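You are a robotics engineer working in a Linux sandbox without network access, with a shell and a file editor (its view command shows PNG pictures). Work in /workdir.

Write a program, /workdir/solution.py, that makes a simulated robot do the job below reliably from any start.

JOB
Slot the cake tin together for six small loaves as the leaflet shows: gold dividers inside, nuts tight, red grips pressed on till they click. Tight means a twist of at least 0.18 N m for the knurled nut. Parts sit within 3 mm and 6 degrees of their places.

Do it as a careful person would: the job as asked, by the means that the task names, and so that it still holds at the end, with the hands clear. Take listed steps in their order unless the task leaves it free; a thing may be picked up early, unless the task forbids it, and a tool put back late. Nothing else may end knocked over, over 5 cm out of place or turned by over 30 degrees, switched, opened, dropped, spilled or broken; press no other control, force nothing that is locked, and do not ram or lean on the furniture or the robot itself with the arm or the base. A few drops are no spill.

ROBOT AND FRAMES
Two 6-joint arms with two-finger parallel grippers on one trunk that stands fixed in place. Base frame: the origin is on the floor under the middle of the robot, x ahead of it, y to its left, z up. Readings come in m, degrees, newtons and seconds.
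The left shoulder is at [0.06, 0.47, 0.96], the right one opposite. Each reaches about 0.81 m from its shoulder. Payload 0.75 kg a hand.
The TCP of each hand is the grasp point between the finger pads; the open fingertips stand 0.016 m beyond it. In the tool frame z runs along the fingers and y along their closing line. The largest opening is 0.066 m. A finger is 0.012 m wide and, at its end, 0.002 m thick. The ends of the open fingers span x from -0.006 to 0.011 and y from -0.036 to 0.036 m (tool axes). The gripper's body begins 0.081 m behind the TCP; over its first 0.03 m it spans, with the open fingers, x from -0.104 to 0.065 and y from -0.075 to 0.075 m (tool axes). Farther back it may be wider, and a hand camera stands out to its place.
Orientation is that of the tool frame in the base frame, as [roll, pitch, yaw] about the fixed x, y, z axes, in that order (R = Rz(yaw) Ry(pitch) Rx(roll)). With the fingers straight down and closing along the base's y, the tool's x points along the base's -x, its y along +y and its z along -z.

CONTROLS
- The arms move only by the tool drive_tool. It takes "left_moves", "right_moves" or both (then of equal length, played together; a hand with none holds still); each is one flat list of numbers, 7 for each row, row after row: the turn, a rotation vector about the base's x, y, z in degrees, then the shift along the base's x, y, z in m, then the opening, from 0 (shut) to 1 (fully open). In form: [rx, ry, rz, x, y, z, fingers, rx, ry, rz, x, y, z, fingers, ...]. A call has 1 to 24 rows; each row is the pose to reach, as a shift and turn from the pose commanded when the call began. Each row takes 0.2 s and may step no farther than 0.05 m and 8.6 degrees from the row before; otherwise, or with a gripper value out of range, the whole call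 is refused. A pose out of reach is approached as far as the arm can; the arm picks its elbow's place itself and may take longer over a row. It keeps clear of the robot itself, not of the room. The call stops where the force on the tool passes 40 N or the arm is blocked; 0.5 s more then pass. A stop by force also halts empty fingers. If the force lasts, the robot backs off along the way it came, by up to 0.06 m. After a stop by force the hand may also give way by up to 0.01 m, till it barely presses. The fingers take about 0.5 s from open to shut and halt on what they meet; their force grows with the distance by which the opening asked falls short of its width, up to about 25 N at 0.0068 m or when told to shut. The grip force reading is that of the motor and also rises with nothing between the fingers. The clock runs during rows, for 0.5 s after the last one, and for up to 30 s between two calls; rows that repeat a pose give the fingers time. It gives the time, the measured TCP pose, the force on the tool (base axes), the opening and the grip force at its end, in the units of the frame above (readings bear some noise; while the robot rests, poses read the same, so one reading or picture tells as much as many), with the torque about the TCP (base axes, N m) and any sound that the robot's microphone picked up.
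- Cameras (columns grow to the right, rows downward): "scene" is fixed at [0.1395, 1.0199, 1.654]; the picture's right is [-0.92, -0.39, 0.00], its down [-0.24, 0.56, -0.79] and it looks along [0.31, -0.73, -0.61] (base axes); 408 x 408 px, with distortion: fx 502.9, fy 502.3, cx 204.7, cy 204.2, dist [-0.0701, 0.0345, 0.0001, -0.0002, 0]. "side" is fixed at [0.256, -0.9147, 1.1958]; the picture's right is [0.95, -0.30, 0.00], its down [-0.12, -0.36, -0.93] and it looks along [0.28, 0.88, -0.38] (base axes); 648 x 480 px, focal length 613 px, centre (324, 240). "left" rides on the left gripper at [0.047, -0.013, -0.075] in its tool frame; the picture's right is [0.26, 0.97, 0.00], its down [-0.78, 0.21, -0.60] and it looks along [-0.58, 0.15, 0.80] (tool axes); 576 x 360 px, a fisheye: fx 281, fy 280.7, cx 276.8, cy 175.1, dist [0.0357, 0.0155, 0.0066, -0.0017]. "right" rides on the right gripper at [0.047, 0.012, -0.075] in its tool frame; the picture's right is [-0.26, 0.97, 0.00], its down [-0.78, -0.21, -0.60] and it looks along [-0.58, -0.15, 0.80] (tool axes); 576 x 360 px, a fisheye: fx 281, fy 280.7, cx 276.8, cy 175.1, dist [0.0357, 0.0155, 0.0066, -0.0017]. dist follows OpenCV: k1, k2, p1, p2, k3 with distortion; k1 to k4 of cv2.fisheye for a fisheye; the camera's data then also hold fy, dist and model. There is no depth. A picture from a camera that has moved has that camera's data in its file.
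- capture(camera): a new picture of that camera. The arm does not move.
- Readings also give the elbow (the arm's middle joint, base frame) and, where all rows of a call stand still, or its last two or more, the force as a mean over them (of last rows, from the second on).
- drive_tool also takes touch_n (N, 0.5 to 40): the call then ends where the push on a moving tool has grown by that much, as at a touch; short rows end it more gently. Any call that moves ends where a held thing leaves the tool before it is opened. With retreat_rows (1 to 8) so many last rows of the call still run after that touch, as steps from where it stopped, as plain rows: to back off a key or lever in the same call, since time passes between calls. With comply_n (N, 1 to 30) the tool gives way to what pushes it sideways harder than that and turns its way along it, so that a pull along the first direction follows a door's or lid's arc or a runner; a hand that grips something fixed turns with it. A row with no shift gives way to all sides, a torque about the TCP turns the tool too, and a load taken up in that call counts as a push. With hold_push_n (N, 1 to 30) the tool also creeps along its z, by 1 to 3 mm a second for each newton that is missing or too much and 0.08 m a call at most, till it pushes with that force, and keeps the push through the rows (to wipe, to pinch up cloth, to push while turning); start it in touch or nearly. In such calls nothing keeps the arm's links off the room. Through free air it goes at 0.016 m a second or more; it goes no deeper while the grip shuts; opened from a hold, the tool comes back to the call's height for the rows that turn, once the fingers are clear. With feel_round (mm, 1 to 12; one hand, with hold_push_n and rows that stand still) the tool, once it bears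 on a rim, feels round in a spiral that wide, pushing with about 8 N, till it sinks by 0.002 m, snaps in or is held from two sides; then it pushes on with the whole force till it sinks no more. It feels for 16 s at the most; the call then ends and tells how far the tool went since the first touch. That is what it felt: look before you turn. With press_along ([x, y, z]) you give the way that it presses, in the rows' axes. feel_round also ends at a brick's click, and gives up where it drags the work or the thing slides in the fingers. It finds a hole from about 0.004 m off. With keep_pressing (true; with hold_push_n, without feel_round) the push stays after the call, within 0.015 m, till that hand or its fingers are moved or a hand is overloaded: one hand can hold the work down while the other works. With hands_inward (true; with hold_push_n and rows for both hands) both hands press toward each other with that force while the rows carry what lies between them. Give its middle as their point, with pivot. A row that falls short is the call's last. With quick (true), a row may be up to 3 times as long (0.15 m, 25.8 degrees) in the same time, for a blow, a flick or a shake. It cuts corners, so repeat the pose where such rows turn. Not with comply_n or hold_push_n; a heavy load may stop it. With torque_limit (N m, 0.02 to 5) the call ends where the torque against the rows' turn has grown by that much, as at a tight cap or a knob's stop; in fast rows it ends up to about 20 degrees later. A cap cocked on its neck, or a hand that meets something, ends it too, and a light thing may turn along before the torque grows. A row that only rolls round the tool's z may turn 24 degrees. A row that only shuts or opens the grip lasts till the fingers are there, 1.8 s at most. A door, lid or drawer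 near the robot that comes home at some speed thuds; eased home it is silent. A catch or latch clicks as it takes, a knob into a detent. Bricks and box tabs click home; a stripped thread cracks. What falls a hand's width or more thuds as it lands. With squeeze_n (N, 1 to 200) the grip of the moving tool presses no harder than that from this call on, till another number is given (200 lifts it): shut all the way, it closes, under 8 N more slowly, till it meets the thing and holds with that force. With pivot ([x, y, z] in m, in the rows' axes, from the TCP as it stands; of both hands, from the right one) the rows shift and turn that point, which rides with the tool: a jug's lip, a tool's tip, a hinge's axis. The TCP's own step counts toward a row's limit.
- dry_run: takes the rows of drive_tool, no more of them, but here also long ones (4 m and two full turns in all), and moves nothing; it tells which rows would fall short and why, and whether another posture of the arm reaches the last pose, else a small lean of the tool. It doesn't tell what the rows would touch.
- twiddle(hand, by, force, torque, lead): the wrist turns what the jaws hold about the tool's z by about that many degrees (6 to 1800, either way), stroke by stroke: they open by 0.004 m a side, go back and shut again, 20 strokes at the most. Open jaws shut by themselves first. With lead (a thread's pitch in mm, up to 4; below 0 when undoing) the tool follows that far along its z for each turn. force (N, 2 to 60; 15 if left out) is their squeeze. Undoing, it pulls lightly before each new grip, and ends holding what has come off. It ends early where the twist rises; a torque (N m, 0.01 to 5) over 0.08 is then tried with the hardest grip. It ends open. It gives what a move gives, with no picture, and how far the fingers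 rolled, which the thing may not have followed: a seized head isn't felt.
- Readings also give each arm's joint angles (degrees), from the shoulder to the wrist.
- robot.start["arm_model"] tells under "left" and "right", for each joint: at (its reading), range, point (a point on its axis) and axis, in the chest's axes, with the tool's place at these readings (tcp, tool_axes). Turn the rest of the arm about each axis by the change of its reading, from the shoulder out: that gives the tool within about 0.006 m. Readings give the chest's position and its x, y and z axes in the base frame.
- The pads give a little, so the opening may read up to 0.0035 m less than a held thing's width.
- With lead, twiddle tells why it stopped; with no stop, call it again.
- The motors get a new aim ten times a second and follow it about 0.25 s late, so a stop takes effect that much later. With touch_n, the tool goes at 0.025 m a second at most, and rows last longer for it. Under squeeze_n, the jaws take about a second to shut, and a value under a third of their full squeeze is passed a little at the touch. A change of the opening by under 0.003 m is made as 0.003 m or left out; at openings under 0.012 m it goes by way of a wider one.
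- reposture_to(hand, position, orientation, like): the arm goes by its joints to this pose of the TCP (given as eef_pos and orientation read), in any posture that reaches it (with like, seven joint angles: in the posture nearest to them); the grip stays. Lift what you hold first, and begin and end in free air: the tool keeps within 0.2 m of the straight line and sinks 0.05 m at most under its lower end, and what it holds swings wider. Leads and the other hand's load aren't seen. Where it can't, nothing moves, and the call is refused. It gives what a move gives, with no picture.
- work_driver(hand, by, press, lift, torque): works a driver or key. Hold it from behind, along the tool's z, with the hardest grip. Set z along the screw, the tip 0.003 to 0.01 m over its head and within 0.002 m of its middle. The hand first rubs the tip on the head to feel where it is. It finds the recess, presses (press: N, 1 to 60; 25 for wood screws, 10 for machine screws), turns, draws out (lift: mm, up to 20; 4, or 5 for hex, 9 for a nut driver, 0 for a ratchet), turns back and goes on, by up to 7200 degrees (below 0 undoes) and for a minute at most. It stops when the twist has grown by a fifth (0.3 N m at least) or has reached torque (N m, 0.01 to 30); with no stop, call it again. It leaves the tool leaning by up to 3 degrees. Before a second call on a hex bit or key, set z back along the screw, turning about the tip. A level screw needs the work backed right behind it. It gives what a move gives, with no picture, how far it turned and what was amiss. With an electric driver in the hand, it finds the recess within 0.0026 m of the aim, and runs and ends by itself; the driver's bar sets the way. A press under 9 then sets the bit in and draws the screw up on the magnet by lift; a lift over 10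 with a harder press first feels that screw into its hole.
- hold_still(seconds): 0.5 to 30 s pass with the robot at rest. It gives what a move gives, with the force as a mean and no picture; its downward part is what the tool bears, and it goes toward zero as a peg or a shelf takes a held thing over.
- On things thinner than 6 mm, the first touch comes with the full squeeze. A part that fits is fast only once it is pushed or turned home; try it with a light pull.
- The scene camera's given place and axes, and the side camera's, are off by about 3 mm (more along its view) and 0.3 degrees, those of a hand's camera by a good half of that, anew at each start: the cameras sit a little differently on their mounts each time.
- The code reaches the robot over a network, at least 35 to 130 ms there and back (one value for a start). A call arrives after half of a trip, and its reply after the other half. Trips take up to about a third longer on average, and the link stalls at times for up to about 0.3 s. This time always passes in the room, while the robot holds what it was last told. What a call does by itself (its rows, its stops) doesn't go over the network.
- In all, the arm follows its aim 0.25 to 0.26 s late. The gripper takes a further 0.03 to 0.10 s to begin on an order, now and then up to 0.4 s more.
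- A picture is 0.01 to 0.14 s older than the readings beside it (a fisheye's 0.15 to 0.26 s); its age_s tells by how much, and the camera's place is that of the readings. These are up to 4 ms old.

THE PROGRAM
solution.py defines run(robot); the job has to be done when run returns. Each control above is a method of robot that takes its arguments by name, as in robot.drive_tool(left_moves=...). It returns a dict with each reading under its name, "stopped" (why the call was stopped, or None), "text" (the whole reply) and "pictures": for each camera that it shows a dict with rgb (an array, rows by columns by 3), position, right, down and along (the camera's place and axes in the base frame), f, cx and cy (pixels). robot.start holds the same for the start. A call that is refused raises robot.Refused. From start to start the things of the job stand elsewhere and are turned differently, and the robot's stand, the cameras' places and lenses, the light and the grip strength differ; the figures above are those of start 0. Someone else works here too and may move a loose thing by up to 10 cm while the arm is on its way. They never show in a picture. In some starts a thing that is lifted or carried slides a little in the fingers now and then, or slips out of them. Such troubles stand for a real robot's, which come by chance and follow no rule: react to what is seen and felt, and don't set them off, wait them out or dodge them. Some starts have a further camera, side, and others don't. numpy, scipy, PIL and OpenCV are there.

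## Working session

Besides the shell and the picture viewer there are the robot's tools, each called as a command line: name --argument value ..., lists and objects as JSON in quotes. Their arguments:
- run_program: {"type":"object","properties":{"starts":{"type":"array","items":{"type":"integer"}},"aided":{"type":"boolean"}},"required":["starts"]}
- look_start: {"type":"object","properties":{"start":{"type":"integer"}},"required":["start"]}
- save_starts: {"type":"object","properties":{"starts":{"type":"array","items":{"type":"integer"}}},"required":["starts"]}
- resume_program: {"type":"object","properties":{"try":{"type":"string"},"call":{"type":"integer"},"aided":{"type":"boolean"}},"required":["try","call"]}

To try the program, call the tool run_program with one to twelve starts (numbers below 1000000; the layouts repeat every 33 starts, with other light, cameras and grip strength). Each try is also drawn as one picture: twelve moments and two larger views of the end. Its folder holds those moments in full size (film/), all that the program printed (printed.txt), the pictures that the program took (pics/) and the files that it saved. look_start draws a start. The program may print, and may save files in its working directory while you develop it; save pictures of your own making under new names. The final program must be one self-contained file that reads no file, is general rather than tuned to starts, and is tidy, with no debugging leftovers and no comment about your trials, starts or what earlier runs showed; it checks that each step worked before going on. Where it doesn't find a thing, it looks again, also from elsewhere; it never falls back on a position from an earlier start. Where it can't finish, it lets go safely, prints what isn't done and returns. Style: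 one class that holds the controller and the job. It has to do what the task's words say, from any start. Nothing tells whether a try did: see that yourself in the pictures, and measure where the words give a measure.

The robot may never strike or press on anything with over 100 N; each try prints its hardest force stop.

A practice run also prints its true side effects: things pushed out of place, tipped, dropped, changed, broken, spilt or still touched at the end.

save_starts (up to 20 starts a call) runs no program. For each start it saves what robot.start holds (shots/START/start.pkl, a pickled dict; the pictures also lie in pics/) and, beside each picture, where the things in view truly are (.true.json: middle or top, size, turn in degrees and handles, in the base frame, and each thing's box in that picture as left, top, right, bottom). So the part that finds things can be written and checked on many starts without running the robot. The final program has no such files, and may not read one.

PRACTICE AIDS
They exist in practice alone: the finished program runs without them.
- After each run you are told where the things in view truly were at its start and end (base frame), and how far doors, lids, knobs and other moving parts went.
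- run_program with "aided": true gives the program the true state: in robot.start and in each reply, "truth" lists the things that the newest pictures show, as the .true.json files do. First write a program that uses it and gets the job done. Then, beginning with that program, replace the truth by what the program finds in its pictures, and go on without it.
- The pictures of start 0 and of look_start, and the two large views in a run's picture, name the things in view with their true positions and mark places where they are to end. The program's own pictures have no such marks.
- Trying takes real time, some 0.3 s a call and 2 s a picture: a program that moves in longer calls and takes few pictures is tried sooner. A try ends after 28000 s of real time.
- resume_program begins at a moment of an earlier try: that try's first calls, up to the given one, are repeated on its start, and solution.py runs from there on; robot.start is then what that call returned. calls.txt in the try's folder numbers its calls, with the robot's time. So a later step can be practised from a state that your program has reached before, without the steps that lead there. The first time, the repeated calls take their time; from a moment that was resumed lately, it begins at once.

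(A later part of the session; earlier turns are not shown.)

```bash
cd /workdir && cat p4_a_core.py
```

```text
# ----------------------------------------------------------------- the job

CLEAR_HEIGHT, CARRY_HEIGHT = 0.89, 0.935
WALL_OPENING, CLIP_OPENING = 0.022, 0.036
STAND_LEEWAY = 0.042
# Where to try a wall next, along and across itself, each time that it meets something on its way down.
FEELING = MM * np.array([(0, 0, 0), (0, 0, 0), (0, 1.5, 0), (0, -1.5, 0), (2, 0, 0), (-2, 0, 0)])
PAD = np.array([PAD_X, 0, 11 * MM])


def planar(shift_mm, turn_deg):
    return spread((shift_mm, shift_mm, 0), (0, 0, turn_deg))


def lean_of(wall):
    """The angle by which a wall is tipped about its foot."""
    return np.arcsin(wall.local[2, 1])


class TinFitter:
    """Keeps track of the arms and the parts by sight, and puts the tin together."""

    def __init__(self, robot):
        self.robot, self.readings, self.clicks = robot, robot.start, 0
        self.nodes, self.doubt = [], np.zeros((0, 0))
        self.left, self.right = self.arms = [self.make_arm(side) for side in ("left", "right")]
        self.cameras = [self.enrol(make_node(camera_pose(shot), name=name), spread((3, 3, 5), 0.3))
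                        for name, shot in robot.start["pictures"].items() if name not in ("left", "right")]
        self.plate = self.enrol(make_node(np.eye(4), None, PLATE, "floor plate"), planar(0, 0))
        self.small = self.make_stand("small stand", SMALL_STAND, LONG_WALL, SMALL_ROWS)
        self.large = self.make_stand("large stand", LARGE_STAND, CROSS_WALL, LARGE_ROWS)
        self.walls = self.small.walls + self.large.walls
        self.bodies, self.loose, self.fallen, self.front, self.backdrop = [], [], [], None, np.zeros((0, 3))
        self.corners = [Record(name="nut", seat=pose((i * STUD_AT[0], j * STUD_AT[1], NUT_SEAT)), part=None, done=False)
                        for i, j in ((1, 1), (-1, 1), (-1, -1), (1, -1))]
        self.sides = [Record(name="grip", seat=grip_seat(row), part=None, done=False) for row in LONG_ROWS[::2]]

    def make_arm(self, side):
        start = self.robot.start
        arm = arm_geometry(start, side)
        arm.read = pose(start[side + "_eef_pos"], rpy_axes(start[side + "_orientation"]))
        arm.joints, arm.gap = backward(arm, arm.read), start[side + "_finger_gap"]
        arm.aim, arm.slack, arm.bias = arm.joints - lag_model(arm, arm.joints)[0], np.zeros(6), np.zeros(6)
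        arm.opening, arm.held = OPEN, None
        arm.hand = self.enrol(make_node(arm.read), ARM_DOUBT)
        self.assume_errors(arm, np.zeros(len(ARM_DOUBT)))
        arm.pad = self.enrol(make_node(pose(PAD), arm.hand), spread(0, 0))
        shot = start["pictures"][side]
        arm.given = inverse(arm.read) @ camera_pose(shot)
        arm.mount = find_mount(shot, arm.gap, arm.given)
        return arm

    def make_stand(self, name, shape, wall_shape, rows):
        stand = self.enrol(make_node(np.eye(4), None, shape, name), planar(0, 0))
        stand.walls = [self.enrol(make_node(flat(0, y, BOARD_THICK), stand, wall_shape, "wall"),
                                  spread((1, 0.3, 0.2), (0.5, 0, 0.1))) for y in rows]
        for wall in stand.walls:
            wall.stand, wall.home, wall.seat, wall.done = stand, wall.local, None, False
        return stand

    def other(self, arm):
        return self.right if arm is self.left else self.left

    # ---- what is believed, and how surely

    def enrol(self, node, deviations):
        """Gives a node its rows in the joint covariance of all that is estimated."""
        node.rows, node.link = len(self.doubt) + np.arange(len(deviations)), np.eye(6)
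        self.doubt = block_diag(self.doubt, np.diag(deviations ** 2))
        self.nodes.append(node)
        return node

    def loosen(self, node, deviations, anew=False):
        if anew:
            self.doubt[node.rows] = self.doubt[:, node.rows] = 0
        self.doubt[node.rows, node.rows] += deviations ** 2

    def loosen_walls(self, deviation):
        """The walls in the tin may have slid along the pegs' rows, all together."""
        slide = np.zeros(len(self.doubt))
        for wall in self.walls:
            if wall.parent is self.plate:
                slide[wall.rows[:3]] = deviation * wall.local[0, :3]
        self.doubt += np.outer(slide, slide)

    def assume_errors(self, arm, errors, share=1.0):
        """Starts afresh on an arm's errors, with a share of the doubt that there is about any such arm."""
        self.loosen(arm.hand, ARM_DOUBT, anew=True)
        self.doubt[np.ix_(arm.hand.rows, arm.hand.rows)] = share ** 2 * arm_doubt(arm)
        arm.errors, arm.hand.local = errors, true_pose(arm, arm.joints, errors)

    def weigh(self, views, bodies, draws=2500):
        """Fits the belief to some views, without changing it yet."""
        involved = bodies + [view.node for view in views]
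        nodes = [node for node in self.nodes if any(hangs_on(other, node) for other in involved)]
        links = np.zeros((len(nodes), 6, len(self.doubt)))
        for arm in self.arms:
            arm.hand.link = error_link(arm, arm.joints, arm.errors)
        for link, node in zip(links, nodes):
            link[:, node.rows] = node.link
        links = np.vstack(links)
        sizes, ways = np.linalg.eigh(links @ self.doubt @ links.T)
        sizes, ways = np.sqrt(sizes[sizes > 1e-10]), ways[:, sizes > 1e-10]
        before = [node.local for node in nodes]
        result = fit(views, bodies, nodes, ways * sizes, without(self.bodies + self.loose, *bodies), draws)
        for node, local in zip(nodes, before):
            node.local = local
        result.gain, result.bodies, result.views = self.doubt @ links.T @ (ways / sizes), bodies, views
        return result

    def believe(self, result):
        change = result.gain @ result.state
        self.doubt -= result.gain @ (np.eye(len(result.state)) - np.linalg.inv(result.information)) @ result.gain.T
        for node in without(self.nodes, self.left.hand, self.right.hand):
            node.local = node.local @ nudge(change[node.rows])
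        for arm in self.arms:
            arm.errors = arm.errors + change[arm.hand.rows]
            arm.hand.local = true_pose(arm, arm.joints, arm.errors)

    @staticmethod
    def evidence(result, node):
        """How many edge points of a node's bodies a fit could see, and which share of them it found."""
        own = np.array([hangs_on(body, node) for body in result.bodies], bool)
        count = result.count[own].sum()
        return count, result.count[own] @ result.share[own] / (count + 1e-6)

    def place_hand(self, arm, read):
        """Takes a new reading. What the last look told beyond the arm's fixed errors fades on the way."""
        distance, angle = apart(read, arm.read)
        kept, rows = np.exp(-distance / 0.15 - angle / 0.7), arm.hand.rows[-6:]
        self.doubt[rows] *= kept
        self.doubt[:, rows] *= kept
        self.doubt[rows, rows] += (1 - kept ** 2) * DRIFT ** 2
        arm.errors[-6:] *= kept
        arm.read, arm.joints = read, backward(arm, read)
        arm.hand.local = true_pose(arm, arm.joints, arm.errors)

    def obstacles(self, *unwanted):
        """Points on all that is known to stand on the table."""
        bodies = without(self.bodies + self.loose, *unwanted, *(arm.held for arm in self.arms))
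        return np.vstack([apply(world(body), body.shape.points) for body in bodies] + [self.backdrop])

    # ---- looking

    def arm_boxes(self, *arms):
        return [solid for arm in arms for solid in arm_solids(arm, arm.joints, arm.gap, arm.hand.local)]

    def hand_view(self, arm):
        shot = self.robot.capture(camera=arm.side)["pictures"][arm.side]
        self.place_hand(arm, camera_pose(shot) @ inverse(arm.given))
        return make_view(shot, make_node(arm.mount, arm.hand), finger_mask(shot, arm.mount, arm.gap),
                         self.arm_boxes(self.other(arm)))

    def views(self, *arms, fixed=False):
        """New pictures from these hands, and from the fixed cameras if asked."""
        time.sleep(0.25)
        views = [self.hand_view(arm) for arm in arms]
        for camera in self.cameras if fixed else []:
            shot = self.robot.capture(camera=camera.name)["pictures"][camera.name]
            views.append(make_view(shot, camera, None, self.arm_boxes(*self.arms)))
        return views

    def look(self, *arms):
        """Takes pictures and corrects the belief by all that shows where it is expected."""
        views = self.views(*arms)
        self.loosen_walls(0.2 * MM)
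        for node in (self.plate, self.small, self.large):
            self.loosen(node, planar(0.4, 0.1))
        self.see_leans(views)
        whole = self.weigh(views, self.bodies)
        for node in (self.plate, self.small, self.large):
            count, share = self.evidence(whole, node)
            if count > 25 and share < 0.52:
                doubt = self.doubt.copy()
                self.loosen(node, planar(9, 2))
                pushed = self.weigh(views, self.bodies, 6000)
                if self.evidence(pushed, node)[1] > max(0.57, share + 0.17):
                    whole = pushed
                else:
                    self.doubt = doubt
        kept = [body for body, count, share in zip(self.bodies, whole.count, whole.share) if count < 8 or share > 0.25]
        result = self.weigh(views, kept, 4000) if 0 < len(kept) < len(self.bodies) else whole
        if kept and result.total > 0.4 and result.count.sum() > 15:
            self.believe(result)
        return whole

    def calibrate(self, arm, view):
        """Searches widely for the errors of an arm that explain its picture best."""
        best, before, chance = None, (arm.errors, arm.hand.local, self.doubt.copy()), np.random.default_rng(0)
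        for errors in [arm.errors, *chance.multivariate_normal(0 * ARM_DOUBT, arm_doubt(arm), 30)]:
            self.assume_errors(arm, errors, 0.45)
            result = self.weigh([view], self.bodies, 4000)
            share = result.total * result.count.sum() / (result.count.sum() + 10)
            if best is None or share > best.share:
                best = Record(share=share, errors=errors + (result.gain @ result.state)[arm.hand.rows])
            if share > 0.66:
                break
        if best.share > 0.62 or self.front is None:
            self.assume_errors(arm, best.errors)
        else:
            arm.errors, arm.hand.local, self.doubt = before

    # ---- moving

    def note(self, reply):
        self.readings = reply
        self.clicks += any(word in str(reply.get("heard")) for word in ("snap", "click"))
        for arm in self.arms:
            self.place_hand(arm, pose(reply[arm.side + "_eef_pos"], rpy_axes(reply[arm.side + "_orientation"])))
            arm.gap = reply[arm.side + "_finger_gap"]
        return reply

    def send(self, aims, contact=False, **options):
        """Sends rows that take the arms' commanded joints through the aims, given for each side."""
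        arms = [arm for arm in self.arms if arm.side in aims]
        for arm in arms:
            start, rows = forward(arm, arm.aim)[0], []
            for aim in aims[arm.side]:
                rows += self.row(arm, start, aim)
                arm.slack = np.clip(arm.slack + (aim - arm.aim) / lag_model(arm, aim)[1], -1, 1)
                arm.aim = aim
            options[arm.side + "_moves"] = rows
        reply = self.note(self.robot.drive_tool(**options))
        if reply["stopped"]:
            self.take_weight(arms)
        elif not contact:
            for arm in arms:
                self.learn_lag(arm)
        for arm in filter(self.has_lost, self.arms):
            raise RuntimeError(f"the {arm.held.name} has slipped out of the fingers")
        return reply

    @staticmethod
    def has_lost(arm):
        return arm.held is not None and arm.gap < arm.grasp / 2

    def take_weight(self, arms):
        """Commands arms to stay where they are. After a stop they would sag, under a command that isn't known exactly."""
        for arm in arms:
            arm.slack = np.zeros(6)
            arm.aim = self.aim_for(arm, arm.joints, arm.slack)
            tool = forward(arm, arm.aim)[0]
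            angles = Rotation.from_matrix(tool[:3, :3]).as_euler("xyz", degrees=True)
            try:
                self.note(self.robot.reposture_to(hand=arm.side, position=tool[:3, 3].tolist(), orientation=angles.tolist(),
                                                  like=list(self.readings[arm.side + "_joint angles"])))
            except self.robot.Refused:
                arm.aim = arm.joints

    @staticmethod
    def row(arm, start, aim):
        tool = forward(arm, aim)[0]
        return [float(value) for value in
                (*turn_of(tool @ inverse(start)) / DEG, *(tool[:3, 3] - start[:3, 3]), arm.opening / OPEN)]

    @staticmethod
    def aim_for(arm, joints, slack):
        """The command at which an arm comes to rest at these joint angles, having come from the side of its slack."""
        sag, play = lag_model(arm, joints)
        return joints - sag + slack * play + arm.bias

    def learn_lag(self, arm):
        miss = self.aim_for(arm, arm.joints, arm.slack) - arm.aim
        arm.bias = arm.bias - miss * np.where(np.abs(miss) > 0.5 * DEG, 0.85, 0.6)

    def drive(self, paths, contact=False, **options):
        """Takes arms along paths of joint readings, leading them by their sag and play."""
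        arms = [arm for arm in self.arms if arm.side in paths]
        count = max(len(path) for path in paths.values())
        aims, rows = {}, {arm.side: [] for arm in arms}
        for arm in arms:
            path, slack, aims[arm.side] = np.array([arm.joints, *paths[arm.side]]), arm.slack, [arm.aim]
            path = np.array([np.interp(np.linspace(0, len(path) - 1, count + 1), np.arange(len(path)), joint)
                             for joint in path.T]).T
            for last, joints in zip(path, path[1:]):
                slack = np.clip(slack + (joints - last) / (0.15 * DEG), -1, 1)
                aims[arm.side].append(self.aim_for(arm, joints, slack))
        for k in range(count):
            steps = [apart(*(forward(arm, aim)[0] for aim in aims[arm.side][k:k + 2])) for arm in arms]
            parts = int(np.max(np.divide(steps, (0.046, 8 * DEG)))) + 1
            for side, path in aims.items():
                rows[side] += list(np.linspace(path[k], path[k + 1], parts + 1)[1:])
        for first in range(0, len(rows[arms[0].side]), 24):
            reply = self.send({side: path[first:first + 24] for side, path in rows.items()}, contact, **options)
            if reply["stopped"]:
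                if not contact:
                    raise RuntimeError(f"a move was stopped: {reply['stopped']}")
                break
        return reply

    @staticmethod
    def route(arm, poses, step=0.038):
        """Joint readings along straight lines through the poses."""
        path = []
        for start, goal in zip([arm.hand.local, *poses], poses):
            count = int(np.max(np.divide(apart(start, goal), (step, step * 180 * DEG)))) + 1
            path += [joints_for(arm, between(start, goal, (k + 1) / count)) for k in range(count)]
        return path

    @staticmethod
    def air_route(arm, goal, height=CLEAR_HEIGHT):
        """Joint readings of a way that rises to a clear height, swings over by the joints and comes down."""
        start, goal = arm.hand.local, within_reach(arm, goal)
        distance, angle = apart(start, pose((*goal[:2, 3], start[2, 3]), goal))
        if distance < 0.015 and angle < 10 * DEG:
            return TinFitter.route(arm, [goal])
        up, over = (within_reach(arm, shifted(end, max(0, height - end[2, 3]) * Z)) for end in (start, goal))
        first, last = joints_for(arm, up), joints_for(arm, over)
        count = int(max(distance / 0.03, np.abs(last - first).max() / (6 * DEG))) + 1
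        poses = [up] if up[2, 3] > start[2, 3] else []
        for share in np.linspace(0, 1, count + 1)[1:]:
            tool = true_pose(arm, first + share * (last - first), arm.errors)
            poses.append(within_reach(arm, shifted(tool, (up[2, 3] + share * (over - up)[2, 3] - tool[2, 3]) * Z)))
        return TinFitter.route(arm, poses + [goal] if over[2, 3] > goal[2, 3] else poses, 0.022 if arm.held else 0.042)

    def fly(self, goals, height=CLEAR_HEIGHT):
        """Takes hands through the air to their goals, given as (arm, pose). Empty ones make way first where needed."""
        paths = {arm.side: self.air_route(arm, goal, height) for arm, goal in goals}
        tools = []
        for arm in self.arms:
            path = [arm.joints, *paths.get(arm.side, [])]
            tools.append([true_pose(arm, path[round(k)], arm.errors) for k in np.linspace(0, len(path) - 1, 16)])
        if hands_gap(*tools)[1:].min() < min(0.015, hands_gap(*tools)[0]):
            self.park(*(arm for arm in self.arms if arm.opening > 0 and (len(goals) > 1 or arm.side not in paths)))
            paths = {arm.side: self.air_route(arm, goal, height) for arm, goal in goals}
        self.drive(paths)

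    def carry(self, arm, goal):
        """Takes a hand with a nut or a grip to its goal, no higher over the table than it has to be."""
        points, held = self.obstacles(), apply(inverse(arm.hand.local) @ world(arm.held), arm.held.shape.points[::3])
        for height in np.arange(0.81, CARRY_HEIGHT, 0.015):
            tools = [true_pose(arm, joints, arm.errors) for joints in self.air_route(arm, goal, height)]
            if all(min(*room(tool, arm.gap, points, TABLE + 0.02), cdist(apply(tool, held), points).min()) > 0.016
                   for tool in tools if tool[2, 3] > height - MM):
                break
        self.fly([(arm, goal)], height)

    def go(self, goals, tolerance=None, step=0.038, rounds=6):
        """Moves hands straight to their goals, given as (arm, pose), and corrects them till within the tolerance."""
        for _ in range(rounds if tolerance else 1):
            self.drive({arm.side: self.route(arm, [goal], step) for arm, goal in goals})
            goals = [(arm, goal) for arm, goal in goals if tolerance and
                     np.any(np.array(apart(arm.hand.local, goal)) > (tolerance, 7 * tolerance))]
            if not goals:
                break

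    def rise(self, height, *arms, step=0.038):
        self.go([(arm, within_reach(arm, shifted(arm.hand.local, height * Z))) for arm in arms], step=step)

    def lower(self, arm, goal, stage=12 * MM):
        """Lowers a hand in short stages, so that what it meets gets a light push only. Returns the height left."""
        while True:
            above = arm.hand.local[2, 3] - goal[2, 3]
            drop = min(stage, above + 1.5 * MM)
            self.drive({arm.side: self.route(arm, [shifted(goal, (above - drop) * Z)], 5 * MM)}, contact=True)
            left = arm.hand.local[2, 3] - goal[2, 3]
            if left < MM or above - left < 0.3 * drop:
                return left
            if above - left > drop - 3 * MM:
                self.learn_lag(arm)

    def relax(self, *arms):
        """Takes the load off hands that have been pushing."""
        for arm in arms:
            arm.slack = np.zeros(6)
        self.drive({arm.side: [arm.joints] for arm in arms}, True)

    def fingers(self, opening, *arms, squeeze=200):
        squeezes = np.broadcast_to(squeeze, len(arms))
        for arm, own in zip(arms, np.broadcast_to(opening, len(arms))):
            arm.opening = own
        for force in np.unique(squeezes):
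            self.send({arm.side: [arm.aim] * 2 for arm, own in zip(arms, squeezes) if own == force}, True,
                      squeeze_n=float(force))

    def close_on(self, goals, width, squeeze=200):
        """Brings open hands down to their goals and shuts them. True if each has met a thing of that width."""
        arms = [arm for arm, _ in goals]
        self.go([(arm, within_reach(arm, shifted(goal, 0.024 * Z))) for arm, goal in goals], 1.5 * MM)
        if any(self.lower(arm, goal) > 3.5 * MM for arm, goal in goals):
            return False
        self.go(goals, 1.2 * MM, rounds=2)
        self.fingers(0, *arms, squeeze=squeeze)
        return all(max(0.4 * size, size - 4.5 * MM) < arm.gap < size + 2.5 * MM
                   for arm, size in zip(arms, np.broadcast_to(width, len(arms))))

    def let_go(self, opening, *arms, height=0.045):
        """Opens hands where they are and lifts them clear."""
        for arm in arms:
            arm.held = None
        self.fingers(opening, *arms)
        self.rise(height, *arms, step=0.02)

    def hold(self, arm, part, frame):
        """Notes that a hand holds a part, which has this pose in the tool's frame."""
        arm.held, arm.grasp, arm.pad.local = part, arm.gap, pose(PAD)
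        part.parent, part.local = arm.pad, inverse(arm.pad.local) @ frame
        self.loosen(arm.pad, spread((1, 0.25, 1), (0.3, 1, 0.3)), anew=True)

    def park_pose(self, arm):
        return pose(arm.shoulder + (0.24, 0, 0.08), hand_axes(0))

    def park(self, *arms):
        paths = {arm.side: self.air_route(arm, self.park_pose(arm), 0.95) for arm in arms
                 if apart(arm.hand.local, self.park_pose(arm))[0] > 0.03}
        if paths:
            self.drive(paths)

    def viewpoint(self, arm, target, distance, heading=None, steep=70, avoid=None):
        """An easy pose from which a hand's camera sees the target, clear of the other hand's poses in `avoid`."""
        heading = bearing(arm, target) if heading is None else heading
        choices = []
        for swing, down, farther in product(range(-45, 46, 15), range(30, 76, 10), (1, 1.25, 1.5)):
            axes = hand_axes(heading + swing * DEG, (70 - down) * DEG)
            eye = target - distance * farther * hand_axes(heading + swing * DEG, (90 - down) * DEG)[:, 2]
            tool = pose(eye - axes @ arm.mount[:3, 3], axes)
            if tool[2, 3] > CLEAR_HEIGHT:
                choices.append((max(effort(arm, tool), 0.6) ** 2 + abs(swing) / 60 + abs(down - steep) / 40 + farther, tool))
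        points = self.obstacles()
        for _, tool in sorted(choices, key=lambda choice: choice[0]):
            tool = within_reach(arm, tool)
            if min(room(tool, OPEN, points, TABLE)) > 0.03 and (avoid is None or hands_gap(tool, avoid).min() > 0.025):
                return tool
        raise RuntimeError("no place to look from")
```

```bash
cd /workdir && cat p4_c_loose.py p4_d_tin.py
```

```text
    # ---- nuts and grips that lie loose

    def holds_at(self, arm, point, depth, opening, headings, leans, *unwanted):
        """The ways of pinching a point for which the hand has reach and room, each with its cost."""
        points, holds = self.obstacles(*unwanted), []
        points = points[length(points - point) < 0.28]
        for heading, lean in product(headings, leans):
            tool = pinch(point, hand_axes(heading, lean * DEG), depth)
            tips = apply(tool, list(product((8 * MM, -2.3 * MM), (-opening / 2, opening / 2), [TIP])))
            raised = max(0, *((TABLE + BOARD_THICK + 2 * MM - tip[2]) * (self.board_edge(tip)[0] < 2 * MM) for tip in tips))
            tool = shifted(tool, raised * Z)
            strain = effort(arm, tool)
            if strain <= 1:
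                fingers, body = room(tool, opening, points, TABLE + BOARD_THICK)
                if fingers > 1.5 * MM and body > 5 * MM:
                    swing = abs(wrap(heading - bearing(arm, point)))
                    cost = strain ** 2 + abs(lean) / 60 + swing / 4 + 3 * MM / fingers + 6 * MM / body + raised / (3 * MM)
                    holds.append(Record(tool=tool, lean=lean, opening=opening, raised=raised, cost=cost))
        return holds

    def part_holds(self, part, leans, by_ends=True):
        """The ways in which the left hand can take a loose nut or grip."""
        frame = world(part)
        place = frame[:3, 3]
        if part.name == "nut":
            width, depth = 2 * NUT_RADIUS, 4 * MM
            headings = np.arange(12) * 30 * DEG if part.flat else self.board_edge(place)[1] + np.array([0, np.pi])
        else:
            width, depth = 2 * GRIP_HALF[0 if by_ends else 1], 5 * MM
            headings = yaw_of(frame) + np.array([0, np.pi]) + by_ends * np.pi / 2
        holds = self.holds_at(self.left, place, depth, width + 0.014, headings, leans, part)
        for hold in holds:
            hold.width = width
        return holds

    def hover(self, tool):
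        """A pose over this one of the left hand, from which its camera sees what the fingers point at."""
        way, points = tool[:3, 2] / tool[2, 2] if tool[2, 0] < 0 else Z, self.obstacles()
        for height in (0.06, 0.08, 0.1, 0.12):
            over = within_reach(self.left, shifted(tool, height * way))
            if min(room(over, OPEN, points, TABLE)) > 0.012:
                break
        return over

    def part_near(self, name, place):
        return next((part for part in self.parts(name) if length(world(part)[:3, 3] - place) < 0.02), None)

    def look_again(self, part, tool):
        """Looks at a loose part from over a pose of the left hand, and searches if it has gone. Returns it if it is there."""
        arm, place = self.left, world(part)[:3, 3]
        arm.opening = OPEN
        self.fly([(arm, self.hover(tool))])
        self.loose = without(self.loose, part)
        self.note_loose(self.look(arm).views[0], place[:2] - 0.045, place[:2] + 0.045)
        if self.part_near(part.name, place) is None:
            self.search_loose(place)
        return self.part_near(part.name, place)

    def take(self, part, choose):
        """Takes a loose part with the hold that `choose` picks for it. Returns that hold, or None."""
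        arm, hold = self.left, choose(part)
        for _ in range(3):
            part = hold and self.look_again(part, hold.tool)
            hold = part and choose(part)
            if hold is None:
                return None
            if np.all(np.array(apart(arm.hand.local, self.hover(hold.tool))) < (0.022, 20 * DEG)):
                break
        else:
            self.fly([(arm, self.hover(hold.tool))])
        arm.opening = hold.opening
        if not self.close_on([(arm, hold.tool)], hold.width):
            self.let_go(hold.opening, arm, height=0.06)
            self.look_again(part, hold.tool)
            return None
        frame = inverse(arm.hand.local) @ world(part)
        self.hold(arm, part, shifted(frame, -frame[1, 3] * Y))
        part.shape = TAKEN_NUT if part.name == "nut" else part.shape
        self.rise(0.03, arm, step=0.015)
        return hold

    def free_spots(self, part):
        """Places on the small stand's board with the most room around them, and near the left arm."""
        others = [body for body in without(self.bodies + self.loose, part, self.small) if body is not self.left.held]
        points = np.vstack([apply(world(body), body.shape.points) for body in others])[:, :2]
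        spots = apply(self.small.local, [(x, y, BOARD_THICK) for x in np.linspace(-0.105, 0.105, 8)
                                         for y in np.linspace(-0.13, -0.03, 5)])
        merit = [min(length(points - spot[:2]).min(), 0.055) - 0.15 * max(length(spot - self.left.shoulder), 0.5)
                 for spot in spots]
        return spots[np.argsort(merit)[::-1][:6]]

    def puts(self, part, opening, leans):
        """The ways in which the left hand can set a nut or a grip down on a free spot."""
        height, depth = (0.011, 5 * MM) if part.name == "grip" else (NUT_HALF, 4 * MM)
        return [put for spot in self.free_spots(part) for put in self.holds_at(
            self.left, spot + height * Z, depth, opening, bearing(self.left, spot) + np.arange(-90, 91, 45) * DEG, leans, part)]

    def move_part(self, part):
        """Moves a loose part to a free spot on the board; a grip is also rolled towards standing on its slot."""
        leans = range(0, 49, 8) if part.name == "nut" else range(-36, 49, 6)

        def choose(seen):
            holds = self.part_holds(seen, leans)
            puts = self.puts(seen, holds[0].opening, leans) if holds else []
            pairs = [(hold.cost + put.cost + roll_cost(self.left, seen, put.tool @ inverse(hold.tool) @ world(seen)),
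                      hold, put) for hold in holds for put in puts]
            if not pairs:
                return None
            _, hold, hold.put = min(pairs, key=lambda pair: pair[0])
            return hold

        hold = self.take(part, choose)
        if hold is not None:
            self.set_down(self.left, hold.put.tool, hold.opening)
        return hold is not None

    def set_down(self, arm, tool, opening):
        """Sets the held nut or grip on the board, with the hand near this pose, and sees how it has come to lie."""
        part = arm.held
        low = apply(tool @ inverse(arm.hand.local) @ world(part), part.shape.points)[:, 2].min()
        tool = shifted(tool, (TABLE + BOARD_THICK + MM - low) * Z)
        self.carry(arm, shifted(tool, 0.024 * Z))
        self.lower(arm, tool)
        hang(part, self.small)
        self.let_go(opening, arm, height=0.06)
        self.fingers(OPEN, arm)
        self.look_again(part, tool)

    def fetch(self, name, choose):
        """Takes a nut or a grip in a way that `choose` accepts, after finding or moving one where that is needed."""
        for attempt in range(12):
            if not self.parts(name):
                self.search_loose()
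            if not self.parts(name):
                raise RuntimeError(f"can't find another {name}")
            parts = sorted(self.parts(name), key=lambda part: roll_cost(self.left, part, world(part)))
            ready = [(hold.cost, part) for part, hold in zip(parts, map(choose, parts)) if hold]
            if not ready:
                self.move_part(parts[attempt // 3 % len(parts)])
            elif hold := self.take(min(ready, key=lambda pair: pair[0])[1], choose):
                return hold
        raise RuntimeError(f"can't get hold of a {name}")

    def install(self, part, place):
        """Notes that a nut has been set on its stud, or a grip on its wall."""
        place.part, part.parent, self.loose = part, self.plate, without(self.loose, part)
        if part.name == "nut":
            part.local, deviations = shifted(place.seat, (THREAD - 0.7 * PITCH) * Z), spread((0.2, 0.2, 0.7), 0)
        else:
            part.local, deviations = place.seat, spread((2, 0.5, 2), (2, 2, 1))
        self.bodies.append(self.enrol(part, deviations))

    # ---- turning the tin

    def corner_tracks(self, arm, frames):
        """The ways in which a hand can follow a stud or a nut through these poses of the plate, and how far."""
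        others, tracks = self.obstacles(*(body for body in self.bodies if hangs_on(body, self.plate))), []
        walled = any(wall.parent is self.plate for wall in self.small.walls)
        turns = np.array([wrap(yaw_of(frame) - yaw_of(frames[0])) for frame in frames])
        # On a nut the hand turns with the tin, which trails, but keeps clockwise of it: that can only tighten the nut.
        turns -= np.clip(0.7 * turns, 0, 11 * DEG)
        for corner in self.corners:
            points = [apply(frame @ corner.seat, MM * Z) for frame in frames]
            headings = bearing(arm, points[0]) + turns if corner.part else [bearing(arm, point) for point in points]
            shallow = walled and corner.part is None
            for lean, swing in product(range(0, 31 if shallow else 51, 10), range(-100, 61, 20) if corner.part else (-25, 0, 25)):
                tools = [pinch(point, hand_axes(heading + swing * DEG, lean * DEG), (5.5 if walled else 12) * MM)
                         for point, heading in zip(points, headings)]
                strains = []
                for tool in tools:
                    if effort(arm, tool) > 1 or min(room(tool, 0.04, others, TABLE + WALL_HIGH * walled)) < 5 * MM:
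                        break
                    strains.append(effort(arm, tool))
                if len(strains) > 1:
                    cost = max(strains) ** 2 + lean / (25 if shallow else 50) + abs(swing) / 100 + bool(corner.part)
                    width = 2 * (NUT_RADIUS if corner.part else STUD_RADIUS)
                    tracks.append(Record(tools=np.array(tools), count=len(strains), cost=cost, width=width,
                                         opening=width + 0.018, squeeze=12 if corner.part else 200))
        return tracks

    def plan_turn(self, frames):
        """A track for each hand, such that the two take the tin as far as they can through these poses."""
        plans = []
        for left, right in product(*(self.corner_tracks(arm, frames) for arm in self.arms)):
            clear = (hands_gap(left.tools, right.tools) > 0.015) & (left.tools[:, 1, 3] > right.tools[:, 1, 3] - 0.03)
            count = min(left.count, right.count, [*clear, False].index(False))
            if count > 1:
                plans.append((count, -left.cost - right.cost, (left, right)))
        if not plans:
            raise RuntimeError("can't get both hands on the tin")
        count, _, pair = max(plans, key=lambda plan: plan[:2])
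        for track in pair:
            track.tools = track.tools[:count]
        return pair

    def kept_clear(self, frames):
        """Poses of the tin, shifted to the right as far as it takes to clear the small stand and the loose parts."""
        bodies = [self.small, *(part for part in self.loose if part.parent is None and part.local[1, 3] > frames[0][1, 3])]
        points = np.vstack([apply(world(body), body.shape.points) for body in bodies])
        shifts = -np.outer(np.arange(0, 0.06, 2 * MM), Y)
        for frame in frames:
            local = apply(inverse(frame), points - shifts[:, None])
            clear = np.abs(local[..., :2]).max(2).min(1) > PLATE_HALF + 5 * MM
            yield shifted(frame, shifts[clear.argmax()])

    def turn_tin(self, goal, done=lambda: False):
        """Slides the tin towards a pose with both hands, each pinching a stud or a nut."""
        for attempt in range(8):
            start = self.plate.local
            distance, angle = apart(start, goal)
            if distance < (8 + 2 * attempt) * MM and angle < (5 + attempt) * DEG or done():
                return
            trail = 5 * DEG * np.sign(wrap(yaw_of(goal) - yaw_of(start))) * any(corner.part for corner in self.corners)
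            shares = np.linspace(0, 1, int(max(distance / 0.012, angle / (6 * DEG))) + 3)
            frames = [pose(between(start, goal, min(1, 2 * share))[:3, 3], between(start, goal, share))
                      @ flat(0, 0, 0, share * trail) for share in shares]
            holds = list(zip(self.arms, self.plan_turn([start, *self.kept_clear(frames[1:])])))
            if not self.pinch_corners(holds):
                continue
            before = self.hand_line()
            reply = self.drive({arm.side: self.route(arm, [self.plate.local @ inverse(start) @ tool
                                                           for tool in track.tools[1:]], 0.016) for arm, track in holds}, True)
            self.relax(*self.arms)
            self.plate.local = self.hand_line() @ inverse(before) @ self.plate.local
            self.let_go([track.opening for _, track in holds], *self.arms, height=0.06)
            self.loosen(self.plate, planar(9, 4) if reply["stopped"] else planar(3, 1.5))
            for stand in (self.small, self.large):
                self.loosen(stand, planar(1.5, 0.5))
            self.confirm(self.plate, *self.arms)
        raise RuntimeError("the tin doesn't follow the hands")

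    def pinch_corners(self, holds):
        """Shuts hands on studs or nuts, given as (arm, track). False if the tin has moved or they miss."""
        start, arms = self.plate.local, [arm for arm, _ in holds]
        for arm, track in holds:
            arm.opening = track.opening
        self.fly([(arm, shifted(track.tools[0], 0.055 * Z)) for arm, track in holds])
        if not self.confirm(self.plate, *arms) or apart(self.plate.local, start)[0] > 8 * MM:
            return False
        goals = [(arm, self.plate.local @ inverse(start) @ track.tools[0]) for arm, track in holds]
        if self.close_on(goals, [track.width for _, track in holds], [track.squeeze for _, track in holds]):
            return True
        self.let_go([track.opening for _, track in holds], *arms, height=0.06)
        self.loosen(self.plate, planar(3, 1.5))
        self.confirm(self.plate, *arms)
        return False

    def hand_line(self):
        """The level frame between the two hands' pads."""
        a, b = (apply(arm.hand.local, PAD) for arm in self.arms)
        return flat(*(a + b)[:2] / 2, 0, np.arctan2(*(a - b)[1::-1]))

    def tin_places(self):
        """Places beside the small stand at which the tin can turn, from the nearest to the farthest."""
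        side = apply(self.small.local, (self.small.shape.boxes[0, 1, 0], 0, 0))[1]
        return [(max(self.front + back, 0.385), side - SWEEP, TABLE) for back in (0.01, 0.035, 0.06)]

    def present(self, tasks, strain):
        """Turns the tin, where needed, till the left hand can do one of the tasks, and returns that one."""
        for attempt in range(4):
            ready = [task for task in tasks if strain(self.plate.local, task) <= 1]
            if ready:
                return ready[0]
            choices, yaw = [], yaw_of(self.plate.local)
            for frame in self.kept_clear([flat(x, y + nearer, z, yaw + angle * DEG) for (x, y, z), nearer, angle in
                                          product(self.tin_places(), (0, 0.035), range(-170, 171, 10))]):
                angle = wrap(yaw_of(frame) - yaw) / DEG
                strains = np.array([strain(frame, task) for task in tasks])
                gain = np.interp(strains, (0.5, 0.85, 1, 3), (1, 0.8, 0.1, 0)).sum()
                choices.append((gain - abs(angle + 10) / 250 - 2 * apart(frame, self.plate.local)[0], frame))
            goal = max(choices, key=lambda choice: choice[0])[1]
            self.clear_way(goal)
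            self.turn_tin(goal, lambda: min(strain(self.plate.local, task) for task in tasks) < 0.75)
        raise RuntimeError("can't turn the tin to where the hand reaches")

    def work_pose(self):
        """A pose for the tin in which each arm works along one set of walls."""
        choices = []
        for place, yaw in product(self.tin_places(), range(-60, -34, 5)):
            frame = flat(*place, yaw * DEG)
            cost = sum(self.wall_hold(arm, wall, [frame @ seat]).cost for arm, wall, seat in (
                (self.left, self.small.walls[0], wall_seat(LONG_ROWS[0], False)),
                (self.left, self.small.walls[0], wall_seat(LONG_ROWS[-1], False)),
                (self.right, self.large.walls[0], wall_seat(CROSS_ROWS[0], True)),
                (self.right, self.large.walls[0], wall_seat(CROSS_ROWS[-1], True))))
            choices.append((cost + abs(yaw + 45) / 100 + 6 * max(0, self.front + 0.04 - place[0]), frame))
        return facing(min(choices, key=lambda choice: choice[0])[1], yaw_of(self.plate.local))

    def clear_way(self, goal, slide=0 * X):
        """Moves the loose parts away from where the tin is going to turn, and from where the small stand is to slide."""
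        centres = np.linspace(self.plate.local[:2, 3], goal[:2, 3], 5)

        def in_the_way(part):
            points = apply(world(part), part.shape.points[::4])
            ahead = min(self.board_edge(point - share * slide)[0] for point in points for share in (0, 0.5, 1))
            return (part.parent is None or not part.flat) and (
                length(centres - points[:, None, :2]).min() < SWEEP + 0.01 or (slide.any() and ahead < 8 * MM))

        for attempt in range(12):
            blocking = [part for part in self.loose if in_the_way(part)]
            if blocking:
                self.move_part(blocking[attempt % len(blocking)])

    def make_room(self, work):
        """Finds the nuts and the grips, and clears the table for the tin."""
        self.search_loose()
        self.clear_way(work, self.stand_slide(work))
        self.park(self.left)
        short = SWEEP + 3 * MM - off_board(self.large.local, self.large.shape, work[:3, 3])[0]
        short = min(short, 0.037 - apart(self.large.local, self.large.home)[0])
        if short > 4 * MM:
            self.slide_stand(self.right, self.large, self.large.walls[1], -short * self.large.local[:3, 1])
```

```bash
cd /workdir && cat p4_h_job.py p3_s_arm.py p5_run.py s6.py
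```

```text
    # ---- mishaps

    def shows(self, part):
        """Looks at a part from up to two sides. True if it is where it is believed to be."""
        place = apply(world(part), part.shape.points.mean(0))
        arm = min((arm for arm in self.arms if arm.held is None), key=lambda arm: length(place - arm.shoulder))
        arm.opening = OPEN
        for swing in (0.5, -0.5):
            tool = self.viewpoint(arm, place, 0.2, bearing(arm, place) + swing, 55, self.other(arm).hand.local)
            self.fly([(arm, tool)], CARRY_HEIGHT)
            count, share = self.evidence(self.look(arm), part)
            if count > 8 and share > 0.45:
                return True
        return False

    def find_fallen(self, part):
        """Sees whether a part has dropped into a place of its own, and searches for a nut or a grip that hasn't."""
        last = world(part)
        if part.name == "wall":
            rests = [(part.stand, part.home), (self.plate, part.seat), (self.plate, shifted(part.seat, SLOT_DEEP * Z))]
            for part.parent, part.local in sorted(rests, key=lambda rest: length((rest[0].local @ rest[1] - last)[:2, 3])):
                self.loosen(part, spread((8, 0.6, 2), (2, 1.5, 0.3)), anew=True)
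                if self.shows(part):
                    return
            raise RuntimeError("a wall has fallen over")
        self.loose = without(self.loose, part)
        for place in self.corners + self.sides:
            if place.part is None and place.name == part.name and length((self.plate.local @ place.seat - last)[:2, 3]) < 0.03:
                self.install(part, place)
            if place.part is part and not self.shows(part):
                place.part, self.bodies, self.nodes = None, without(self.bodies, part), without(self.nodes, part)
        self.search_loose(np.r_[last[:2, 3], TABLE])

    def free_hands(self):
        """Takes the load off the hands, opens those that carry nothing, and lifts them clear."""
        for arm in filter(self.has_lost, self.arms):
            hang(arm.held, None)
            self.fallen.append(arm.held)
            arm.held = None
        self.relax(*self.arms)
        for arm in self.arms:
            if arm.held is None:
                self.let_go(arm.opening or min(OPEN, arm.gap + 0.016), arm, height=np.clip(0.97 - arm.hand.local[2, 3], 0, 0.06))
            else:
                self.rise(max(0, CARRY_HEIGHT - arm.hand.local[2, 3]) if arm.held.name == "wall" else 0.025, arm, step=0.012)

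    def put_back(self, arm):
        """Sets a held wall back into its stand, or a nut or a grip on to the board."""
        part = arm.held
        if part.name == "wall":
            tool = part.stand.local @ part.home @ inverse(world(part)) @ arm.hand.local
            self.fly([(arm, shifted(tool, 0.03 * Z))], CARRY_HEIGHT)
            self.go([(arm, shifted(tool, 0.025 * Z))], MM)
            self.lower(arm, tool)
            hang(part, part.stand)
            self.let_go(WALL_OPENING, arm, height=0.06)
        else:
            puts = self.puts(part, arm.gap + 0.016, range(0, 33, 8))
            held = inverse(arm.hand.local) @ world(part)
            put = min(puts, key=lambda put: put.cost + angle_between((put.tool @ held)[:3, 2], Z) / (10 * DEG))
            self.set_down(arm, put.tool, put.opening)

    def recover(self):
        """Gets the hands free, and sees where things are now."""
        self.free_hands()
        if self.front is None:
            return
        for node in (self.plate, self.small, self.large):
            self.loosen(node, planar(3, 1))
        if self.left.held is not None and self.left.held.name != "wall":
            self.put_back(self.left)
        arm, place = self.left if self.left.held is None else self.right, self.plate.local[:3, 3]
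        arm.opening = OPEN
        self.fly([(arm, self.viewpoint(arm, place, 0.3, avoid=self.other(arm).hand.local))], CARRY_HEIGHT)
        self.confirm(self.plate, arm)
        while self.fallen:
            self.find_fallen(self.fallen[0])
            self.fallen.pop(0)

    def persist(self, step):
        """Does a step, and takes it up again after a mishap. False if it can't be done."""
        for attempt in range(10):
            try:
                if attempt:
                    self.recover()
                step()
                return True
            except Exception as trouble:
                print("Trouble:", trouble)
        return False

    # ---- the steps of the leaflet

    def prepare(self):
        work = self.work_pose()
        self.make_room(work)
        self.turn_tin(work)
        self.park(self.right)

    def side_walls(self):
        if self.small.walls[-1].parent is self.small and (slide := self.stand_slide(self.plate.local)).any():
            self.slide_stand(self.left, self.small, self.small.walls[0], slide)
        self.place_walls(self.left, self.small, False, LONG_ROWS[::2])

    def middle_divider(self):
        wall = next(wall for wall in self.small.walls if wall.gold)
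        back = (self.small.home - self.small.local)[:3, 3]
        if wall.parent is self.small and length(back) > STAND_LEEWAY:
            self.slide_stand(self.left, self.small, wall, back - 0.034 * unit(back))
        self.place_walls(self.left, self.small, True, LONG_ROWS[1:2])
        self.park(self.left)

    def end_walls(self):
        self.place_walls(self.right, self.large, False, CROSS_ROWS[::3])

    def cross_dividers(self):
        self.place_walls(self.right, self.large, True, CROSS_ROWS[1:3])
        self.centre_walls()

    def fit_all(self, places, strain, fit_on):
        """Puts a nut on each stud or a grip on each side wall, beginning with any that is half done."""
        while bare := sorted((place for place in places if not place.done), key=lambda place: place.part is None):
            fit_on(self.present(bare, strain))

    def nuts(self):
        self.fit_all(self.corners, self.stud_strain, self.fit_nut_on)

    def grips(self):
        self.fit_all(self.sides, self.grip_strain, self.fit_grip_on)

    def stands_back(self):
        for arm, stand in zip(self.arms, (self.small, self.large)):
            self.park(self.other(arm))
            self.return_stand(arm, stand)

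    def withdraw(self):
        for arm in self.arms:
            if arm.held is not None:
                self.put_back(arm)
        self.park(*self.arms)

    def steps(self):
        return [self.survey, self.prepare, self.side_walls, self.middle_divider, self.end_walls, self.cross_dividers,
                self.nuts, self.grips, self.stands_back]

    def do_job(self):
        self.take_weight(self.arms)
        steps = self.steps()
        while steps and self.persist(steps[0]):
            steps.pop(0)
        if steps:
            print("Not done:", ", ".join(step.__name__.replace("_", " ") for step in steps))
            self.fallen = []
            self.persist(self.free_hands)
        self.persist(self.withdraw)

# ---------------------------------------------------------------- the arms

def arm_geometry(start, side):
    """Link lengths and joint ranges of an arm. Joints are counted as on the right arm, in radians."""
    model = start["arm_model"][side]
    shoulder, elbow, wrist = (np.array(model["point"][i]) for i in (1, 3, 5))
    signs = np.array([-1, 1, 1, -1, 1, -1]) if side == "left" else np.ones(6)
    used = [0, 1, 3, 4, 5, 6]
    upper = elbow - shoulder
    at = np.array(model["at"])[used] * DEG
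    outward = turn(signs[0] * at[0] * Z) @ X
    return Record(side=side, shoulder=shoulder + start["chest position"], upper=length(upper), fore=length(wrist - elbow),
                  span=length(model["tcp"] - wrist), crook=np.arctan2(upper @ outward, upper[2]) - at[1],
                  limits=np.sort(np.array(model["range"])[used] * DEG * signs[:, None], 1))


def forward(arm, joints):
    """The tool's pose at these joint angles, with the elbow and the wrist."""
    waist = turn(joints[0] * Z)
    elbow = arm.shoulder + arm.upper * waist @ turn((joints[1] + arm.crook) * Y) @ Z
    forearm = waist @ turn((joints[1] + joints[2]) * Y)
    wrist = elbow + arm.fore * forearm @ Z
    axes = forearm @ turn(joints[3] * Z) @ turn(joints[4] * Y) @ turn(joints[5] * Z)
    return pose(wrist + arm.span * axes @ Z, axes), elbow, wrist


def stretch(arm, tool):
    """The distance from the shoulder to the wrist, as a share of the straight arm."""
    return length(tool[:3, 3] - arm.span * tool[:3, 2] - arm.shoulder) / (arm.upper + arm.fore)


def backward(arm, tool):
    """The joint angles of a tool pose, with the elbow up and the wrist bent down."""
    wrist = tool[:3, 3] - arm.span * tool[:3, 2] - arm.shoulder
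    bend = np.arccos(np.clip((wrist @ wrist - arm.upper ** 2 - arm.fore ** 2) / (2 * arm.upper * arm.fore), -1, 1))
    waist = np.arctan2(wrist[1], wrist[0])
    lift = (np.arctan2(np.hypot(*wrist[:2]), wrist[2]) - arm.crook
            - np.arctan2(arm.fore * np.sin(bend), arm.upper + arm.fore * np.cos(bend)))
    rest = (turn(waist * Z) @ turn((lift + bend + arm.crook) * Y)).T @ tool[:3, :3]
    return np.array([waist, lift, bend + arm.crook, np.arctan2(rest[1, 2], rest[0, 2]),
                     np.arccos(np.clip(rest[2, 2], -1, 1)), np.arctan2(rest[2, 1], -rest[2, 0])])


def jacobian(arm, joints):
    """How the tool shifts and turns, in base axes, with each joint."""
    tool, elbow, wrist = forward(arm, joints)
    pitch = turn(joints[0] * Z) @ Y
    forearm = unit(wrist - elbow)
    axes = np.array([Z, pitch, pitch, forearm, turn(joints[3] * forearm) @ pitch, tool[:3, 2]])
    points = np.array([arm.shoulder, arm.shoulder, elbow, wrist, wrist, wrist])
    return np.vstack([np.cross(axes, tool[:3, 3] - points).T, axes.T])



def gravity_torques(arm, joints):
    """A rough figure for what the arm's own weight asks of each joint."""
    tool, elbow, wrist = forward(arm, joints)
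    columns = jacobian(arm, joints)
    torques = np.zeros(6)
    for mass, centre, carried_by in ((0.8, (arm.shoulder + 2 * elbow) / 3, 2), (0.75, (elbow + wrist) / 2, 3),
                                     (0.8, apply(tool, (-0.015, 0, -0.12)), 6)):
        weight = -9.81 * mass * Z
        torques[:carried_by] += (np.r_[weight, np.cross(centre - tool[:3, 3], weight)] @ columns)[:carried_by]
    return torques


SOFTNESS = DEG * np.array([0.15, 0.12, 0.2, 0.5, 0.3, 6])


def lag_model(arm, joints):
    """How far each joint sags, and half the play within which its friction holds it."""
    torques = gravity_torques(arm, joints)
    return (SOFTNESS * (1, 1, 1, 1, 1, 0) * torques,
            DEG * (np.array([0.14, 0.05, 0.35, 0.15, 0.23, 0.1]) + np.array([0, 0.105, 0, 0, 0, 0]) * np.abs(torques)))


DRIFT = spread(0.6, 0.15)
# How far an arm may be off: joint zeros, joints' flex under load, shoulder's place, tool's place, and the rest.
ARM_DOUBT = np.r_[DEG * np.array([3, 0.7, 0.9, 4, 2.5, 3.5]), DEG * np.array([0, 0.2, 0.2, 0.2, 0.2, 0]),
                  spread((5, 4, 2.5), (0.3, 0.3, 0)), spread(0.8, 0.3), DRIFT]


def true_pose(arm, joints, errors):
    """Where the tool really is at these readings."""
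    zeros, flex, base, tool, drift = errors.reshape(5, 6)
    frame = forward(arm, joints + zeros + flex * gravity_torques(arm, joints))[0]
    return pose(arm.shoulder) @ nudge(base) @ pose(-arm.shoulder) @ frame @ nudge(tool + drift)


def error_link(arm, joints, errors):
    """How the tool shifts and turns, in its own axes, with each of an arm's errors."""
    back = inverse(true_pose(arm, joints, errors))
    return np.column_stack([step_of(back @ true_pose(arm, joints, errors + change)) / 1e-5
                            for change in 1e-5 * np.eye(len(errors))])


def arm_doubt(arm):
    """The covariance of an arm's errors: together they turn the hand by degrees, but shift it by millimetres only."""
    place = (0.45, arm.shoulder[1] / 2, 0.9)
    link = error_link(arm, backward(arm, pose(place, hand_axes(bearing(arm, place)))), 0 * ARM_DOUBT)[:3]
    doubt = np.diag(ARM_DOUBT ** 2)
    return doubt - doubt @ link.T @ np.linalg.solve(link @ doubt @ link.T + (3 * MM) ** 2 * np.eye(3), link @ doubt)


def joints_for(arm, goal):
    """The readings at which the tool really is at the goal."""
    zeros, flex, base, tool, drift = arm.errors.reshape(5, 6)
    frame = pose(arm.shoulder) @ inverse(nudge(base)) @ pose(-arm.shoulder) @ goal @ inverse(nudge(tool + drift))
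    joints = backward(arm, frame) - zeros
    return joints - flex * gravity_torques(arm, joints)


EASY_REACH, FULL_REACH = 0.93, 0.972


def effort(arm, tool):
    """How awkward a pose is for an arm: 0 when easy, 1 at the limit of what it does precisely."""
    tool = shifted(tool, -arm.errors[12:15])
    joints = backward(arm, tool)
    return max(0, (stretch(arm, tool) - EASY_REACH) / (FULL_REACH - EASY_REACH), (35 - joints[4] / DEG) / 20,
               *(1.4 - np.minimum(joints - arm.limits[:, 0], arm.limits[:, 1] - joints) / (20 * DEG)))


def within_reach(arm, tool):
    """The pose, drawn in towards the shoulder as far as needed."""
    wrist = tool[:3, 3] - arm.span * tool[:3, 2] - arm.shoulder - arm.errors[12:15]
    most = np.sqrt(max((FULL_REACH * (arm.upper + arm.fore)) ** 2 - wrist[2] ** 2, 0.01))
    return shifted(tool, wrist * (1, 1, 0) * min(0, most / length(wrist[:2]) - 1))


def bearing(arm, point):
    """The heading from an arm's shoulder to a point."""
    return np.arctan2(point[1] - arm.shoulder[1], point[0] - arm.shoulder[0])


def between(a, b, share):
    """The pose part of the way from one pose to another."""
    return pose(a[:3, 3] + share * (b[:3, 3] - a[:3, 3]), turn(share * turn_of(b @ inverse(a))) @ a[:3, :3])


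def apart(a, b):
    """Distance and angle between two poses."""
    return length(a[:3, 3] - b[:3, 3]), length(turn_of(inverse(a) @ b))


HAND_BOXES = MM * np.array([[(-22, -75, -115), (22, 75, -81)], [(-104, -35, -150), (0, 35, -81)],
                            [(0, -30, -125), (65, 30, -81)], [(-35, -35, -215), (35, 35, -100)]])


def arm_solids(arm, joints, gap, tool=None):
    """Boxes that stand for an arm, with their poses."""
    read, elbow, wrist = forward(arm, joints)
    fingers = [np.sort(np.array([(-x, gap / 2, low), (x * 0.8, gap / 2 + thick, high)]) * (1, side, 1), 0)
               for x, thick, low, high in MM * np.array([(9, 7, 0, 16), (17, 14, -20, 0), (27, 25, -81, -20)])
               for side in (-1, 1)]
    solids = [(read if tool is None else tool, np.vstack([HAND_BOXES, fingers]))]
    pitch = turn(joints[0] * Z) @ Y
    for a, b, half in ((arm.shoulder - 0.13 * Z, arm.shoulder, 0.07), (arm.shoulder, elbow, 0.05), (elbow, wrist, 0.04)):
        axes = np.column_stack([np.cross(pitch, unit(b - a)), pitch, unit(b - a)])
        solids.append((pose(a, axes), np.array([[(-half, -half, -0.03), (half, half, length(b - a) + 0.03)]])))
    return solids


def run(robot):
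    TinFitter(robot).do_job()
VERBOSE=True; KEEP=False; MOST=5
def script(j,index):
    j.take_weight(j.arms)
    for j.index,step in enumerate(j.steps()):
        if j.index>=index:
            if not j.persist(step): shout('NOT DONE',step.__name__); break
            j.checkpoint(j.index+1)
    j.persist(j.withdraw); shout('END',j.verdict(),getattr(j,'mishaps',''))
```

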